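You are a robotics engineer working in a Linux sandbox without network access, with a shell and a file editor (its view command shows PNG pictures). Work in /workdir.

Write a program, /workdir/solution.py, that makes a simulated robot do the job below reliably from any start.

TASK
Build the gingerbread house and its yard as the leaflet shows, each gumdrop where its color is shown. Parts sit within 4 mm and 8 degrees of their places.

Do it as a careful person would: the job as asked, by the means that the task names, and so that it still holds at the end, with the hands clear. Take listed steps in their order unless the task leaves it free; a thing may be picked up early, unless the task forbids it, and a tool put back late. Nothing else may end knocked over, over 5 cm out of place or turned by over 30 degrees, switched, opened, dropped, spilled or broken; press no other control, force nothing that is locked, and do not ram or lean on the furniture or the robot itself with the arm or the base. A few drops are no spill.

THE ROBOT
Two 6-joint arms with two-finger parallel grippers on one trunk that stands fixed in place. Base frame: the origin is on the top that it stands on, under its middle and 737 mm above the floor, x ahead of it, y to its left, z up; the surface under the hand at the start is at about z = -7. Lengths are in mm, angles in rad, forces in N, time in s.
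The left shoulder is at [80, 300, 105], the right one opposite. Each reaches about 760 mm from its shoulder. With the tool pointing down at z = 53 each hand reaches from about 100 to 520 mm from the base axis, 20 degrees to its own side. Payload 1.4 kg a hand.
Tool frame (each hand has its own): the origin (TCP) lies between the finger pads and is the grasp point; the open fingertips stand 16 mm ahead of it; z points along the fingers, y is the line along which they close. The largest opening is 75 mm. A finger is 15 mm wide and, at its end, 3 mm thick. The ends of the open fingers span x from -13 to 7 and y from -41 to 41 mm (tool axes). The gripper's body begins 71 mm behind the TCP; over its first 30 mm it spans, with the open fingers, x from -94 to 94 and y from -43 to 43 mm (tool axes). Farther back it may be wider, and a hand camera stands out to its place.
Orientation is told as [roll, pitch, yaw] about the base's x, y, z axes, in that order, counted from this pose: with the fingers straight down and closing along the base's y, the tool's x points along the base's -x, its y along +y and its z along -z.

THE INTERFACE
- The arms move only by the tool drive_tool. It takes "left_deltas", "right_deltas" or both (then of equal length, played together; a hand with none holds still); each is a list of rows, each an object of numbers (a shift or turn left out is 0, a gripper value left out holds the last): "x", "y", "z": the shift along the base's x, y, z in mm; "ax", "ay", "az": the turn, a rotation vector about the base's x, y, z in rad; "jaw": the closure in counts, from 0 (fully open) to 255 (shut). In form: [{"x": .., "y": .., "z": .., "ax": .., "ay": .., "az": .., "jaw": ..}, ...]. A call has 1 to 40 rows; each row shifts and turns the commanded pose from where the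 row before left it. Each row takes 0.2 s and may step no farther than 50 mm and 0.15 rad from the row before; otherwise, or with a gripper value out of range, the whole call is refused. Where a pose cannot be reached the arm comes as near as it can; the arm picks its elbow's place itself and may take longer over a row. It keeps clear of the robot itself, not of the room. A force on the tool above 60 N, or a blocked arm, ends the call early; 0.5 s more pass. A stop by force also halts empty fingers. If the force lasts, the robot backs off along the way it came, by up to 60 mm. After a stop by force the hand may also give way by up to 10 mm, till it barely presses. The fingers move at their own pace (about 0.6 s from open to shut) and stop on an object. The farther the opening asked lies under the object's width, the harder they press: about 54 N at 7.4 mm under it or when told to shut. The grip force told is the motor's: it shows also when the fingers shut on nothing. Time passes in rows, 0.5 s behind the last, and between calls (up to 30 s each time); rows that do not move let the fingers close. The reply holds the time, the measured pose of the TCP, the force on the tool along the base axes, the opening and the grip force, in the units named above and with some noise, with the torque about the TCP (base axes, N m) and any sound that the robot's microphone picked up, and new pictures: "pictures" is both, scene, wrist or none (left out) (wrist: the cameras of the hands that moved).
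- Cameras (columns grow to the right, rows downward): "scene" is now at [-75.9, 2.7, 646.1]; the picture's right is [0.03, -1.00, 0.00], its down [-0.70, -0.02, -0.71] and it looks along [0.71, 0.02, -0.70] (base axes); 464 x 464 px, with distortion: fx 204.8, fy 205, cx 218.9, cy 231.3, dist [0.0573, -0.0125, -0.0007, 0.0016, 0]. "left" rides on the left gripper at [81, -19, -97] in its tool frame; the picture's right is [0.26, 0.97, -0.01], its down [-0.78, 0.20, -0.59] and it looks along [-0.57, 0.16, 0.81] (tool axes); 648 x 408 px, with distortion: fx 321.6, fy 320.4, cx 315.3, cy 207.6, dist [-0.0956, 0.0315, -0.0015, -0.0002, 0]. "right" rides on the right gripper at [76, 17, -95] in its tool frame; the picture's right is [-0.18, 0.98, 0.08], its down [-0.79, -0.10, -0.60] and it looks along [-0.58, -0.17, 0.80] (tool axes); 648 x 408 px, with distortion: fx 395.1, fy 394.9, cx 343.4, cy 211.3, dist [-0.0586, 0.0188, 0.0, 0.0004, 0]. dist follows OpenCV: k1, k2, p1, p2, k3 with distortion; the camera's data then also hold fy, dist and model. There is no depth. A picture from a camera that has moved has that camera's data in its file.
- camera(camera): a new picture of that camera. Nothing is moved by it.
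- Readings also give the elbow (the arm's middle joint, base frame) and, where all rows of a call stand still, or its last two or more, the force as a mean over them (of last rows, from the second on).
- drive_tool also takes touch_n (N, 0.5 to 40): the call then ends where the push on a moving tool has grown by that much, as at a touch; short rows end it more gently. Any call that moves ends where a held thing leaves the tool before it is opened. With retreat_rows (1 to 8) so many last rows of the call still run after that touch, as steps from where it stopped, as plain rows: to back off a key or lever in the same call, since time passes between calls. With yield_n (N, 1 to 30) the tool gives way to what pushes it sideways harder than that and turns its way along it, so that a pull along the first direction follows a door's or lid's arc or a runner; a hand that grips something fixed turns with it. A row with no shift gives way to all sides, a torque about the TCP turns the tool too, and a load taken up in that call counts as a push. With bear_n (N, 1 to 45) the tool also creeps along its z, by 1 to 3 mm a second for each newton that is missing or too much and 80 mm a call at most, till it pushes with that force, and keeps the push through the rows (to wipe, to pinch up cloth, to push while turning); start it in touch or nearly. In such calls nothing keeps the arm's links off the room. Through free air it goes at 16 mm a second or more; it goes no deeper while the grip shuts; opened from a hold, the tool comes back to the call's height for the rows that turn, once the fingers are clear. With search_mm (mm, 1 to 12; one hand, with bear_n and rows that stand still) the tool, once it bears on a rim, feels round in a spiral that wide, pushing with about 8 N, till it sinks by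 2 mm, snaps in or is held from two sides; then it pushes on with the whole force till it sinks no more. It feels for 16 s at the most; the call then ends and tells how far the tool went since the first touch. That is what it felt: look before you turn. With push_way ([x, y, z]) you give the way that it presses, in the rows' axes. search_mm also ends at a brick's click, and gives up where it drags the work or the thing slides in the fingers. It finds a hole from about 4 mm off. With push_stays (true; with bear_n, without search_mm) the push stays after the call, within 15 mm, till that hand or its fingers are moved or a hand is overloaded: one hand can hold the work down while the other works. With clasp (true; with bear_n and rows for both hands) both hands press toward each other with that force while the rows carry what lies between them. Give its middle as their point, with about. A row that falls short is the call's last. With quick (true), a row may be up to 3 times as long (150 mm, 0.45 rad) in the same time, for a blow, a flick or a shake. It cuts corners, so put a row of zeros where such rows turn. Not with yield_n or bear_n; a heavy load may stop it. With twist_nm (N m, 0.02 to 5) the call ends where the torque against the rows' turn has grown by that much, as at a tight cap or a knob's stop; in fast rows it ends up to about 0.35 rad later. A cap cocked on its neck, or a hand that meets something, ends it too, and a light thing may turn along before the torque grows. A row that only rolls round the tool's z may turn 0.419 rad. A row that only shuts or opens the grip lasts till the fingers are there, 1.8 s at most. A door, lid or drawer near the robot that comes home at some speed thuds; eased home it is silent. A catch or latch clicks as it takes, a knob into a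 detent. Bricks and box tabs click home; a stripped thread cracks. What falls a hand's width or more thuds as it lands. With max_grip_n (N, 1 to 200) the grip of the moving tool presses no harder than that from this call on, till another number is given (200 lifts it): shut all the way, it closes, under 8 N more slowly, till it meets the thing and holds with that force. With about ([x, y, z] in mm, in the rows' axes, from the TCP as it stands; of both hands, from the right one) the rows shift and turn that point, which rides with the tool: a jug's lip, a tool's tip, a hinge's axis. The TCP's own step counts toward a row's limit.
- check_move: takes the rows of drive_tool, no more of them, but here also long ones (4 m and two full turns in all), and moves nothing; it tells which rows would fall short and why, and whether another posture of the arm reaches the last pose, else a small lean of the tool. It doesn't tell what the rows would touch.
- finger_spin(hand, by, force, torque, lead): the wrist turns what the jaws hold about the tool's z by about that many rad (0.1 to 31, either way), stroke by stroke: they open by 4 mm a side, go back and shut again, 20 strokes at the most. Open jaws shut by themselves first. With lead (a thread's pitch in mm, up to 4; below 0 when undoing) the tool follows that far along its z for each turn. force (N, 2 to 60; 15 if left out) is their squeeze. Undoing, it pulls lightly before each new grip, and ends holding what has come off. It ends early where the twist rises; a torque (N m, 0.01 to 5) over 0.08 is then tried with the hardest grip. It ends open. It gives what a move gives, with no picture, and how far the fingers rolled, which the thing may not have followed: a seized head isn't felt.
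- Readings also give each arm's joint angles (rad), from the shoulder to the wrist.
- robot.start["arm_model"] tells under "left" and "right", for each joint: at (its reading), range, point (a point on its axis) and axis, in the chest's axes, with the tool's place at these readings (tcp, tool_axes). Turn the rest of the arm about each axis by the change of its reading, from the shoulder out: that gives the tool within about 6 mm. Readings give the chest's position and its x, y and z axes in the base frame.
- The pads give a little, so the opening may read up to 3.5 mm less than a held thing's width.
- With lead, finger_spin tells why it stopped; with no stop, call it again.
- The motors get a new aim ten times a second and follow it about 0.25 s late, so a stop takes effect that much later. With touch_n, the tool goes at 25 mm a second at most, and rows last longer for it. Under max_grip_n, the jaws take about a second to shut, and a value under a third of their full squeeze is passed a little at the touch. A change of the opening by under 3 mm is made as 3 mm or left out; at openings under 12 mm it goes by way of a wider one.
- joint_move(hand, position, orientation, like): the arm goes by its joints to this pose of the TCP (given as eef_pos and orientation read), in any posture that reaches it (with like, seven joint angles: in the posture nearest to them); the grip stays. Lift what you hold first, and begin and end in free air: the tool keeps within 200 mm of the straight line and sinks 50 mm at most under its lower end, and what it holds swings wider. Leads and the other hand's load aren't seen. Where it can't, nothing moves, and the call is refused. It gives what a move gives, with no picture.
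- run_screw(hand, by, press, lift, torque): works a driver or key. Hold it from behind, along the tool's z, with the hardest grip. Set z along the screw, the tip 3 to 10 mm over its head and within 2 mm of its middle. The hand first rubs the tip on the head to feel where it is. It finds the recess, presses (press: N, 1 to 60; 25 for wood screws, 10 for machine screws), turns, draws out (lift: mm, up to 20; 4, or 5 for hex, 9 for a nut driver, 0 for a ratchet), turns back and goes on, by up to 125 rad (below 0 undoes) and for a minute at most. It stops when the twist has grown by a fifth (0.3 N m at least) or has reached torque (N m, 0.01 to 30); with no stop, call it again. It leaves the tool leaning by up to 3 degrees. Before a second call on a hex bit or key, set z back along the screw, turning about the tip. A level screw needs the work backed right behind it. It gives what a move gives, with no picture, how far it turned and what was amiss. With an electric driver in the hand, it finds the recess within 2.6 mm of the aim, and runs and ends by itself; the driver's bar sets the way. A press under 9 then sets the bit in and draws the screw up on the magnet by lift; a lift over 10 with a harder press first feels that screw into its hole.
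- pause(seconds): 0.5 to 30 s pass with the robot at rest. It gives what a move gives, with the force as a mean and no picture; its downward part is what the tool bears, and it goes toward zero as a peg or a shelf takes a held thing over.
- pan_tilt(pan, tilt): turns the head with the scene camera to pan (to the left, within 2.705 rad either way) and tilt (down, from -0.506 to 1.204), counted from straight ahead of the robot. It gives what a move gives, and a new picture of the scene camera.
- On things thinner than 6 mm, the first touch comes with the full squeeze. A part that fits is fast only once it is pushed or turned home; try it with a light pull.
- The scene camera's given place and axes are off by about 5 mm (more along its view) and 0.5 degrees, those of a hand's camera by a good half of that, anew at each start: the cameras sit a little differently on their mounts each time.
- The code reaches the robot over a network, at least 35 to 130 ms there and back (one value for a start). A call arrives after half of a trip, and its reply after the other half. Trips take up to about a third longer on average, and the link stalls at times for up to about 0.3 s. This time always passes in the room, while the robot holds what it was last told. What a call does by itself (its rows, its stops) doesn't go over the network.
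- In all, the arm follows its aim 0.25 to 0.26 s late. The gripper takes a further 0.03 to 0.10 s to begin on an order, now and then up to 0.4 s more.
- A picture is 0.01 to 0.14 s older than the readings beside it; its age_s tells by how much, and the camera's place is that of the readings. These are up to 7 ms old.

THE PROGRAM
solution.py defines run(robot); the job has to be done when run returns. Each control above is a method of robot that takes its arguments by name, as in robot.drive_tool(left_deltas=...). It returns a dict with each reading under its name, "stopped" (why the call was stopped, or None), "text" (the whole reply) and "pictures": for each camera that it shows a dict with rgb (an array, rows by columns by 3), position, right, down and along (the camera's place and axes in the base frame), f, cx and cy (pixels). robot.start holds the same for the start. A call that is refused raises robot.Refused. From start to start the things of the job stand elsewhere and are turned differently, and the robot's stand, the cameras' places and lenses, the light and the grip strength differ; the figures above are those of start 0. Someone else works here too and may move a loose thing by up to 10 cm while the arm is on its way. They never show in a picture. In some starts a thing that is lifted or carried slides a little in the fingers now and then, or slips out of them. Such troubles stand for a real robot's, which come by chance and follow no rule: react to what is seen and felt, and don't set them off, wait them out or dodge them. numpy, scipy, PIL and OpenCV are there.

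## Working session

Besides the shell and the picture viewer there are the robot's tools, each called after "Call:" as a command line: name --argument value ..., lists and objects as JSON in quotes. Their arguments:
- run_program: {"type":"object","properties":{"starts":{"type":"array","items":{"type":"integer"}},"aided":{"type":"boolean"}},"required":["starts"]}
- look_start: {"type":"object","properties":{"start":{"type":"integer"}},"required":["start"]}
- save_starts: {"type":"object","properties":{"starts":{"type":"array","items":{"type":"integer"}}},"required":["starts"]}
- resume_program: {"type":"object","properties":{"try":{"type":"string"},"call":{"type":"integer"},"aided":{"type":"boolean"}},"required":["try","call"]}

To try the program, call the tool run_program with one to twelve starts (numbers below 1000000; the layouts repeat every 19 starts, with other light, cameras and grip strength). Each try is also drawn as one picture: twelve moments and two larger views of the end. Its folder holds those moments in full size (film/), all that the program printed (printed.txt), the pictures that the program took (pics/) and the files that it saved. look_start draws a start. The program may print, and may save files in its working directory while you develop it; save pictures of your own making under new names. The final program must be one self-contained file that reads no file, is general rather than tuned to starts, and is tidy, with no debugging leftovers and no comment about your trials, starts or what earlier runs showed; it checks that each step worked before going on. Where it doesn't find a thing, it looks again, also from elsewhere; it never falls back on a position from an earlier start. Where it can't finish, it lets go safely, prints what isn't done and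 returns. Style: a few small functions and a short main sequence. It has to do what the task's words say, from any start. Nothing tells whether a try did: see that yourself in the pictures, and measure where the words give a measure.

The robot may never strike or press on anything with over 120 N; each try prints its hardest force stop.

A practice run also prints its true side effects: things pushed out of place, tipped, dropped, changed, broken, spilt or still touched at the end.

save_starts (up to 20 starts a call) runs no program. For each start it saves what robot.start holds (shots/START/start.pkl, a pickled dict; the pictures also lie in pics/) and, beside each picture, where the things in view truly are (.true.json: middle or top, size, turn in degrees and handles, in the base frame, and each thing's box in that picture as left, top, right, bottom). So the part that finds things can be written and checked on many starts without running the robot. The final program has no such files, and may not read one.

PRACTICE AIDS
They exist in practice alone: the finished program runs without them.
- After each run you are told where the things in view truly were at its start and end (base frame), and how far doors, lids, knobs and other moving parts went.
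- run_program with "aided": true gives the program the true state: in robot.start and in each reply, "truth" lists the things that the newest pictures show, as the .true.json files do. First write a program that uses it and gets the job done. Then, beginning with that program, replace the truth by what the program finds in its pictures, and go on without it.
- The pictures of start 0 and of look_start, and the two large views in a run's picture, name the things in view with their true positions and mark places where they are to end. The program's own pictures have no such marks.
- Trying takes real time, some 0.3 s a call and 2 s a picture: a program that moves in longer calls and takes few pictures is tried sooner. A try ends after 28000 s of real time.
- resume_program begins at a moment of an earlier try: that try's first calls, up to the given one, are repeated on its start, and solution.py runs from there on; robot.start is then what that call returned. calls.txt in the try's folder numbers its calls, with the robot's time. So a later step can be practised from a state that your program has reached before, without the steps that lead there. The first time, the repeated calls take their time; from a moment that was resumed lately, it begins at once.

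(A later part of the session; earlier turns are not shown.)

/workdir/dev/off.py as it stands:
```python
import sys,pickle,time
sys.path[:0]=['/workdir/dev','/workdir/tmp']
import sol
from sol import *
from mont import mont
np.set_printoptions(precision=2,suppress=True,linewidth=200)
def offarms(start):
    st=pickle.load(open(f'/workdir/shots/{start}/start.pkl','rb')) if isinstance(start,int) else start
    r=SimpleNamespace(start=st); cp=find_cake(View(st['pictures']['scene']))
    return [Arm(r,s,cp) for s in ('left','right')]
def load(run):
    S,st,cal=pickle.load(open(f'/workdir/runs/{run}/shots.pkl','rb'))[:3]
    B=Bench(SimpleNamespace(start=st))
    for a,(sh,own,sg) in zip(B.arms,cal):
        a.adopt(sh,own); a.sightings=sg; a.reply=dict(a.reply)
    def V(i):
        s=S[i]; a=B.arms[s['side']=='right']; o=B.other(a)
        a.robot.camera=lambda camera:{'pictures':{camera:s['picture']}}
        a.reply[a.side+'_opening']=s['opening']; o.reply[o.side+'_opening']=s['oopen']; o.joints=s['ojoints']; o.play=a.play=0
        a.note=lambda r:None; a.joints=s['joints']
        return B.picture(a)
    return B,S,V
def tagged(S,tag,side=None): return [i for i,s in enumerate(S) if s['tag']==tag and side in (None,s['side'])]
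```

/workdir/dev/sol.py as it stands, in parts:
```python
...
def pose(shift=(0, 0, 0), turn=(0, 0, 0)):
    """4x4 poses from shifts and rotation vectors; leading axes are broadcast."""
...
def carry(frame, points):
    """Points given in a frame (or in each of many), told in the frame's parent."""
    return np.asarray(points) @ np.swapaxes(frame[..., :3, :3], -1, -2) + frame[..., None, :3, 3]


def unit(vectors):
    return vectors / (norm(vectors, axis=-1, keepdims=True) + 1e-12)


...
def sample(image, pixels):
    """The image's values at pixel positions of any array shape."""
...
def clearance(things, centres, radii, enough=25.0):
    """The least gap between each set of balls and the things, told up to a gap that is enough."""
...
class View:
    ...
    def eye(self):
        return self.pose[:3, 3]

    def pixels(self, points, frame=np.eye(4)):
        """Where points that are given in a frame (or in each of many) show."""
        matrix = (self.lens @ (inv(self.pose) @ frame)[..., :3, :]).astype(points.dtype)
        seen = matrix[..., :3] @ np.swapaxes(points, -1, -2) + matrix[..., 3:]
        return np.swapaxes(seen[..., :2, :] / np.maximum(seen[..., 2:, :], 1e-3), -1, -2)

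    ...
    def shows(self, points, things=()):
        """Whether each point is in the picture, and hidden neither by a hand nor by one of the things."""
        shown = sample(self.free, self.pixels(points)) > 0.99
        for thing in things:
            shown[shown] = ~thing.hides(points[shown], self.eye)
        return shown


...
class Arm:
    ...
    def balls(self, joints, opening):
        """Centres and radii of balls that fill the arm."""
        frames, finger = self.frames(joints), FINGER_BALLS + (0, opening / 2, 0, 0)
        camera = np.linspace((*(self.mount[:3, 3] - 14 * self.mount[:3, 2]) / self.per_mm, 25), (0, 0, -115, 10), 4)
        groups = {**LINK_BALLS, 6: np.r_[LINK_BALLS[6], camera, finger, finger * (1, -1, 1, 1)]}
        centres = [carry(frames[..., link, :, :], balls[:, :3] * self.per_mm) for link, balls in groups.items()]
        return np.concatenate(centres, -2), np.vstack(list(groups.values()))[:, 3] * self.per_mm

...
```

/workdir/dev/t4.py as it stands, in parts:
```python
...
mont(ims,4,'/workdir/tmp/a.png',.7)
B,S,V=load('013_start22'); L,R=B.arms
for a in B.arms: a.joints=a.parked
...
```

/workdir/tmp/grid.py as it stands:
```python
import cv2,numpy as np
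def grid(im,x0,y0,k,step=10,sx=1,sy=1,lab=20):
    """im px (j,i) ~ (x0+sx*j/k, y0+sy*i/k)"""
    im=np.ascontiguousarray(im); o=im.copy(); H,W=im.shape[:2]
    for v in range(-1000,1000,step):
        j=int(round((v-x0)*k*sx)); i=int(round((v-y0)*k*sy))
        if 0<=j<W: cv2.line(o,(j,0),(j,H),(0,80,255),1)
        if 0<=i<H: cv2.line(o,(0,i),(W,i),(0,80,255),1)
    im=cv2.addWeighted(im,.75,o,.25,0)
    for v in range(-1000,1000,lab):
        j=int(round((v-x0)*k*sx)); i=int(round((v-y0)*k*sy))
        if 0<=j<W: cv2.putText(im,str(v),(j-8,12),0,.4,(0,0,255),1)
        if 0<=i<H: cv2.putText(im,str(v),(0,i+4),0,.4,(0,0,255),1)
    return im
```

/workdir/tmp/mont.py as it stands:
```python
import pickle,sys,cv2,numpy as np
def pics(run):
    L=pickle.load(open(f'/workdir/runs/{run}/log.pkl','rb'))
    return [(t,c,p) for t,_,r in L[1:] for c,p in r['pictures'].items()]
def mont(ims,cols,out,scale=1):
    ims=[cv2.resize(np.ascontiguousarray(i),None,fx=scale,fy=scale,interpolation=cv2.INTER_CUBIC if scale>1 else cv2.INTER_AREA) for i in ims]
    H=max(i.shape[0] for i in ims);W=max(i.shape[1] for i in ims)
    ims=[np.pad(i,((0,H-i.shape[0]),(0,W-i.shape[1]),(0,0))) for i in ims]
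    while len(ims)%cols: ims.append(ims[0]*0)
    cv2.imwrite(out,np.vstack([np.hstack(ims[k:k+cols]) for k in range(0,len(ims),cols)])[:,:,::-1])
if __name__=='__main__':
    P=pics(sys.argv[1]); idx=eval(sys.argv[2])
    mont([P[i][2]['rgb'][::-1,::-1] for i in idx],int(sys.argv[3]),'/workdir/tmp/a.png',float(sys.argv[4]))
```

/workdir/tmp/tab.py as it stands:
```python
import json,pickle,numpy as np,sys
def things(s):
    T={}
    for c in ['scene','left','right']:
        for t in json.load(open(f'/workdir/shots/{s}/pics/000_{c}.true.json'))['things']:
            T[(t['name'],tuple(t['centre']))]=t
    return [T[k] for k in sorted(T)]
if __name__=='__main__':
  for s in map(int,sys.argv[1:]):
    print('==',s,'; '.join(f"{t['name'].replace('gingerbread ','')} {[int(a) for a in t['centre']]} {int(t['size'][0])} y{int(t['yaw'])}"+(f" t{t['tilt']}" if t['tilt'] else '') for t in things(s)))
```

```bash
cd /workdir && cat > dev/t5.py <<'E'
from off import *
import re
B,S,V=load('014_start22')
out=pickle.load(open('/workdir/runs/014_start22/self.pkl','rb'))
rows=[]
for side,path,text in out:
    a=B.arms[side=='right']; m=re.search(r'\(row (\d+): ([^;]*)',text)
    k=int(m.group(1)) if m else 30
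    c,r=a.balls(path[k],0); g=lambda I,J:(cdist(c[I],c[J])-r[I,None]-r[J]).min()
    cam=slice(33,37); palm=slice(15,33); fing=slice(37,None)
    rows.append((m.group(2)[-12:] if m else 'ok',*[round(float(x)) for x in (g(cam,slice(0,7)),g(palm,slice(0,7)),g(fing,slice(0,7)),clearance(B.room[3:5],c[cam],r[cam],99.),clearance(B.room[3:5],c[palm],r[palm],99.),clearance(B.room[3:5],c[fing],r[fing],99.),clearance(B.room[5:],c[15:],r[15:],99.))]))
for kind in set(r[0] for r in rows):
    R=[r[1:] for r in rows if r[0]==kind]; print(kind,len(R)); print(sorted([(min(r),int(np.argmin(r))) for r in R]))
mont([V(i).rgb[::-1,::-1] for i in tagged(S,'close')],3,'/workdir/tmp/a.png',.9)
print([S[i]['joints'] for i in tagged(S,'close')][:1])
E
cd dev; OMP_NUM_THREADS=1 python3 t5.py
```

```text
ok 90
[(-14, 4), (-6, 3), (-5, 4), (-3, 0), (-3, 3), (-2, 3), (-1, 0), (-1, 3), (0, 1), (1, 0), (2, 1), (2, 3), (2, 3), (3, 0), (6, 0), (6, 6), (8, 0), (9, 0), (13, 0), (17, 3), (19, 1), (20, 4), (20, 6), (21, 0), (21, 1), (21, 1), (21, 4), (25, 3), (27, 4), (30, 3), (31, 4), (34, 4), (34, 6), (36, 0), (38, 1), (42, 4), (44, 3), (47, 0), (48, 0), (49, 0), (50, 4), (52, 4), (54, 4), (55, 4), (56, 0), (58, 4), (58, 4), (61, 1), (62, 6), (64, 0), (65, 4), (67, 0), (69, 0), (69, 4), (70, 3), (70, 3), (72, 0), (73, 6), (80, 6), (86, 0), (90, 0), (90, 0), (91, 3), (97, 1), (98, 6), (99, 0), (99, 3), (99, 3), (99, 3), (99, 3), (99, 3), (99, 3), (99, 3), (99, 3), (99, 3), (99, 3), (99, 3), (99, 3), (99, 3), (99, 3), (99, 3), (99, 3), (99, 3), (99, 3), (99, 3), (99, 3), (99, 3), (99, 3), (99, 3), (99, 3)]
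robot's body 60
[(-32, 0), (-30, 0), (-28, 4), (-27, 0), (-27, 0), (-25, 4), (-24, 0), (-23, 0), (-23, 0), (-22, 0), (-22, 3), (-21, 0), (-21, 0), (-21, 0), (-20, 0), (-20, 3), (-18, 3), (-18, 3), (-17, 0), (-17, 5), (-16, 0), (-16, 3), (-16, 4), (-15, 0), (-15, 1), (-15, 3), (-15, 4), (-14, 4), (-13, 0), (-13, 1), (-13, 3), (-12, 1), (-12, 3), (-12, 6), (-11, 0), (-11, 1), (-10, 1), (-10, 4), (-9, 4), (-9, 4), (-9, 4), (-9, 4), (-8, 0), (-8, 4), (-7, 0), (-7, 1), (-7, 1), (-6, 0), (-5, 1), (-3, 4), (-3, 5), (-2, 0), (-2, 1), (-2, 2), (2, 5), (10, 3), (11, 6), (14, 0), (14, 4), (19, 6)]
[array([ 0.69, -0.32,  0.72, -0.36, -1.06, -0.02])]
```

View /workdir/tmp/a.png

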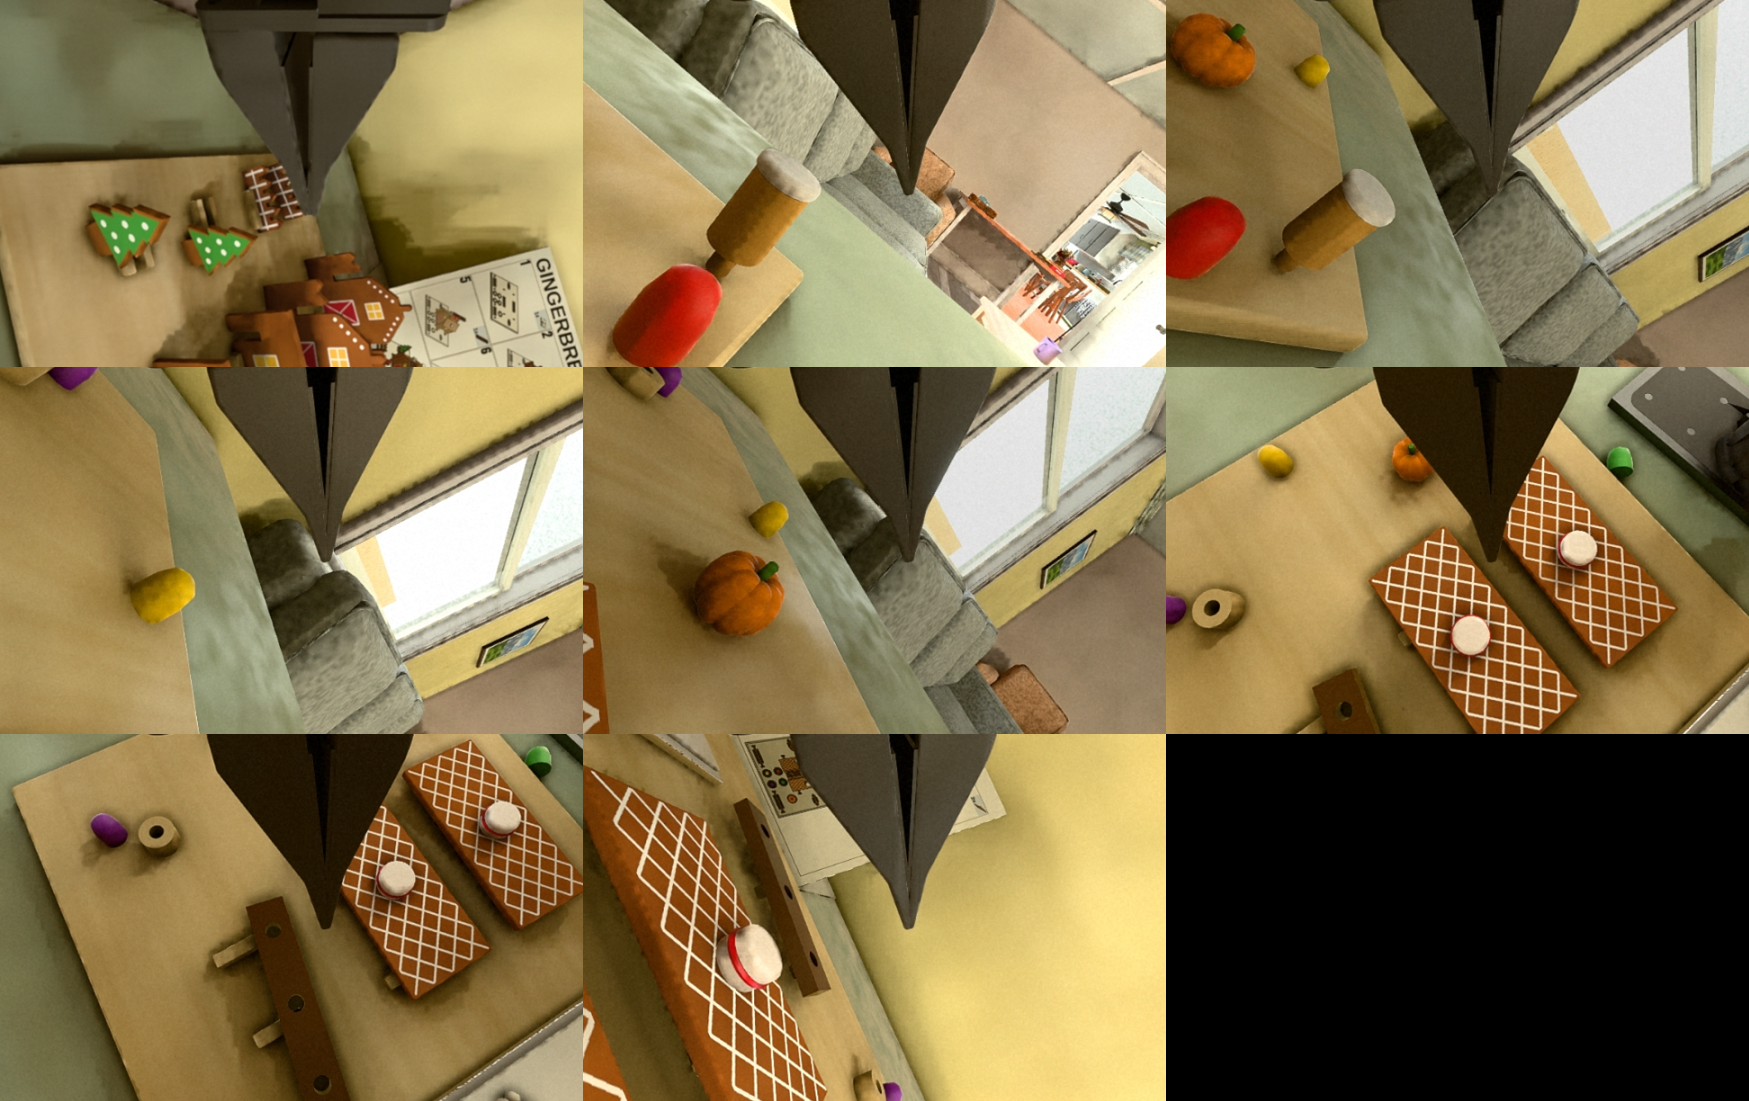

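```bash
cd /workdir && cat >> dev/off.py <<'E'
from grid import grid as G
def rect(v,F,x0,x1,y0,y1,k,z=0,step=5,lab=10,gam=.7):
    """plane x-y of frame F, y up"""
    xs=np.arange(x0,x1,1/k); ys=np.arange(y1,y0,-1/k)
    P=np.stack(np.broadcast_arrays(xs[None,:],ys[:,None],float(z)),-1)
    px=v.pixels(P.reshape(-1,3),F).reshape(P.shape[:2]+(2,))
    im=cv2.remap(v.rgb,np.float32(px),None,cv2.INTER_CUBIC)
    im=np.uint8(255*(im/255)**gam)
    return G(im,x0,y1,k,step,1,-1,lab) if step else im
UP=np.eye(4)[:,[1,2,0,3]]
E
cat > dev/t6.py <<'E'
from off import *
B,S,V=load('014_start22'); I=tagged(S,'close')
Wc=inv(pose([301,-104,12],np.radians(-5)*Z)); loc=lambda p:carry(Wc,[p])[0]/1.0307
def side(i,p,h=45):
    v=V(I[i]); p=loc((*p,4)); d=v.eye-p; print(d)
    return rect(v,pose(p,np.arctan2(d[1],d[0])*Z)@UP,-19,19,-8,h,11)
a=np.hstack([side(1,(161,-491)),side(3,(317,-520)),side(4,(249,-458)),side(7,(297,-351))])
b=rect(V(I[5]),pose(loc((297,-351,19)),np.radians(91)*Z),-65,65,-33,33,7)
c=rect(V(I[6]),pose(loc((383,-327,21)),np.radians(79)*Z),-65,65,-16,16,7)
d=rect(V(I[0]),pose(loc((250,285,4)),np.radians(14)*Z)@UP,-28,28,-5,75,8,-3)
B,S,V=load('013_start22'); I=tagged(S,'close')
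e=np.hstack([rect(V(i),pose(loc((464,121,4)))@UP,-68,68,52,112,6,-3) for i in I])
im=np.zeros((583+690+360,1680,3),np.uint8)
def put(x,y,a): im[y:y+a.shape[0],x:x+a.shape[1]]=a
put(0,0,a);put(0,583,b);put(0,583+462,c);put(920,583,d);put(0,583+690,e)
cv2.imwrite('/workdir/tmp/a.png',im[:,:,::-1])
E
cd dev; OMP_NUM_THREADS=1 python3 t6.py
```

```text
[-26.31  97.66  70.  ]
[-77.34  91.84  70.08]
[-69.29  87.37  68.86]
[-109.39   -6.38   71.12]
```

View /workdir/tmp/a.png

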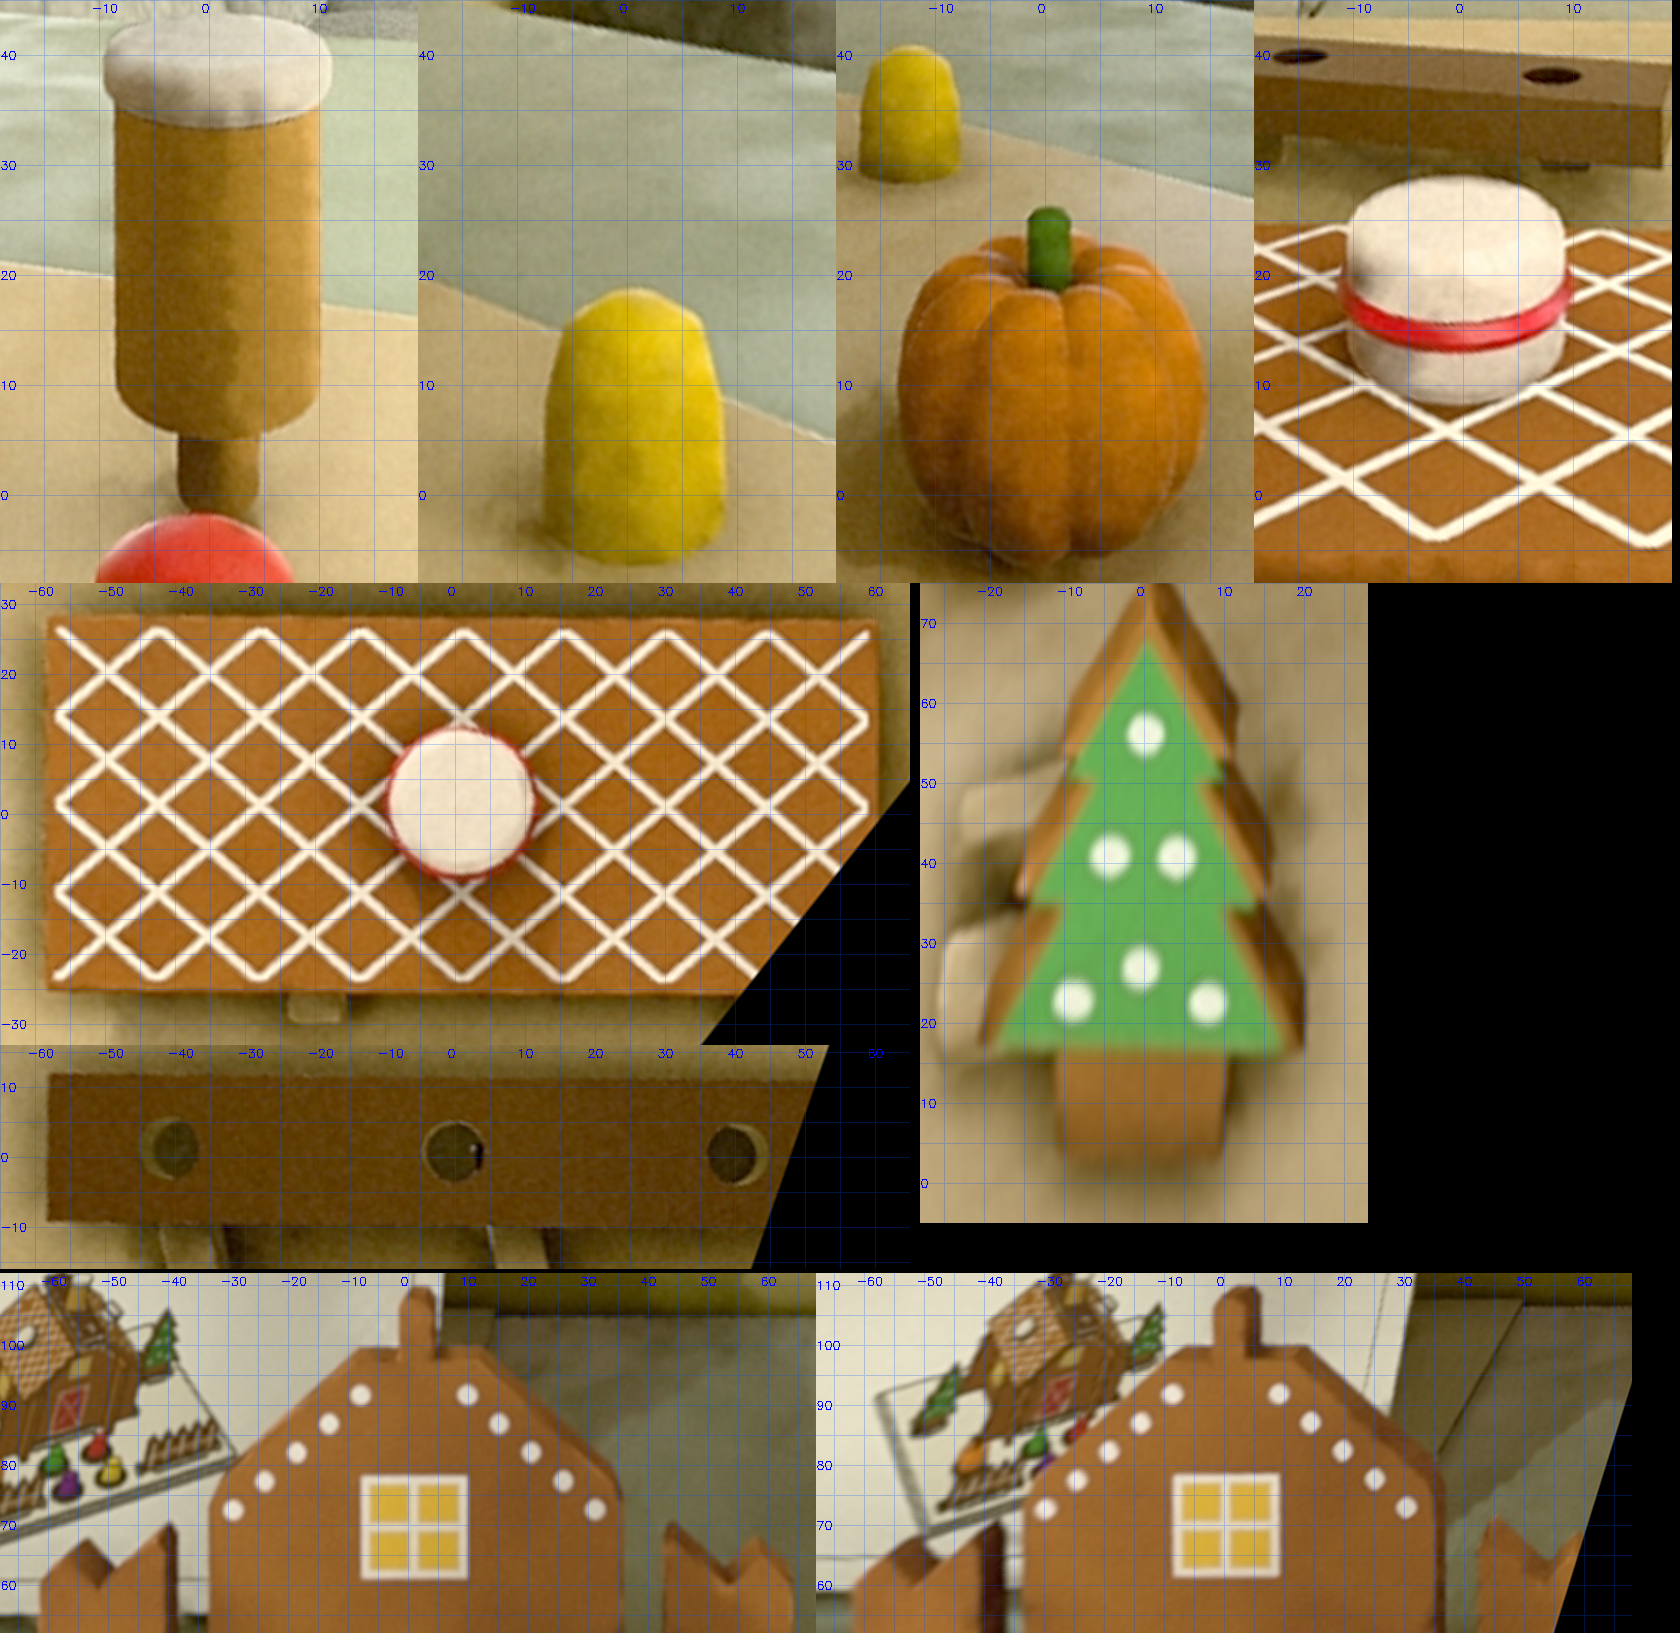

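```bash
cd /workdir && cat > dev/t6.py <<'E'
from off import *
def mosaic(vs,z,x0,x1,y0,y1,k):
    xs=np.arange(x0,x1,1/k); ys=np.arange(y1,y0,-1/k)
    P=np.stack(np.broadcast_arrays(xs[None,:],ys[:,None],float(z)),-1); F=P.reshape(-1,3)
    best=np.zeros(len(F)); im=np.zeros((len(F),3),np.uint8)
    for v in vs:
        w=v.shows(F)*unit(v.eye-F)[:,2]; m=w>best; best[m]=w[m]; im[m]=sample(v.rgb,v.pixels(F[m]))
    return G(np.uint8(255*(im.reshape(P.shape)/255)**.6),x0,y1,k,10,1,-1,20)
ims=[]
for r in (22,0):
    B,S,V=load(f'013_start{r}'); vs=[V(i) for i in tagged(S,'survey')]
    ims.append(np.vstack([mosaic(vs,4,-140,210,170,440,2.5),mosaic(vs,0,-140,210,-440,-160,2.5)]))
mont(ims,2,'/workdir/tmp/a.png')
E
cd dev; OMP_NUM_THREADS=1 python3 t6.py; cd ../tmp; python3 - <<'E'
from tab import *
for s in range(19):
    T={t['name']:t for t in things(s)+things(s+19)}
    if 'gingerbread house leaflet' in T and 'iced cake board' in T:
        c,l=T['iced cake board'],T['gingerbread house leaflet']; a=np.radians(c['yaw']+90); d=np.subtract(l['centre'],c['centre']); k=c['size'][0]/260
        print(s,np.round([d[0]*np.cos(a)+d[1]*np.sin(a),-d[0]*np.sin(a)+d[1]*np.cos(a),d[2]]),l['yaw']-c['yaw'],l['size'],round(k,3),l['foot_top_z'],c['centre'][2])
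E
```

```text
8 [307.  23. 112.] 0.0 [416.0, 191.0, 263.0] 1.012 [-5.0, 258.0] 15.0
```

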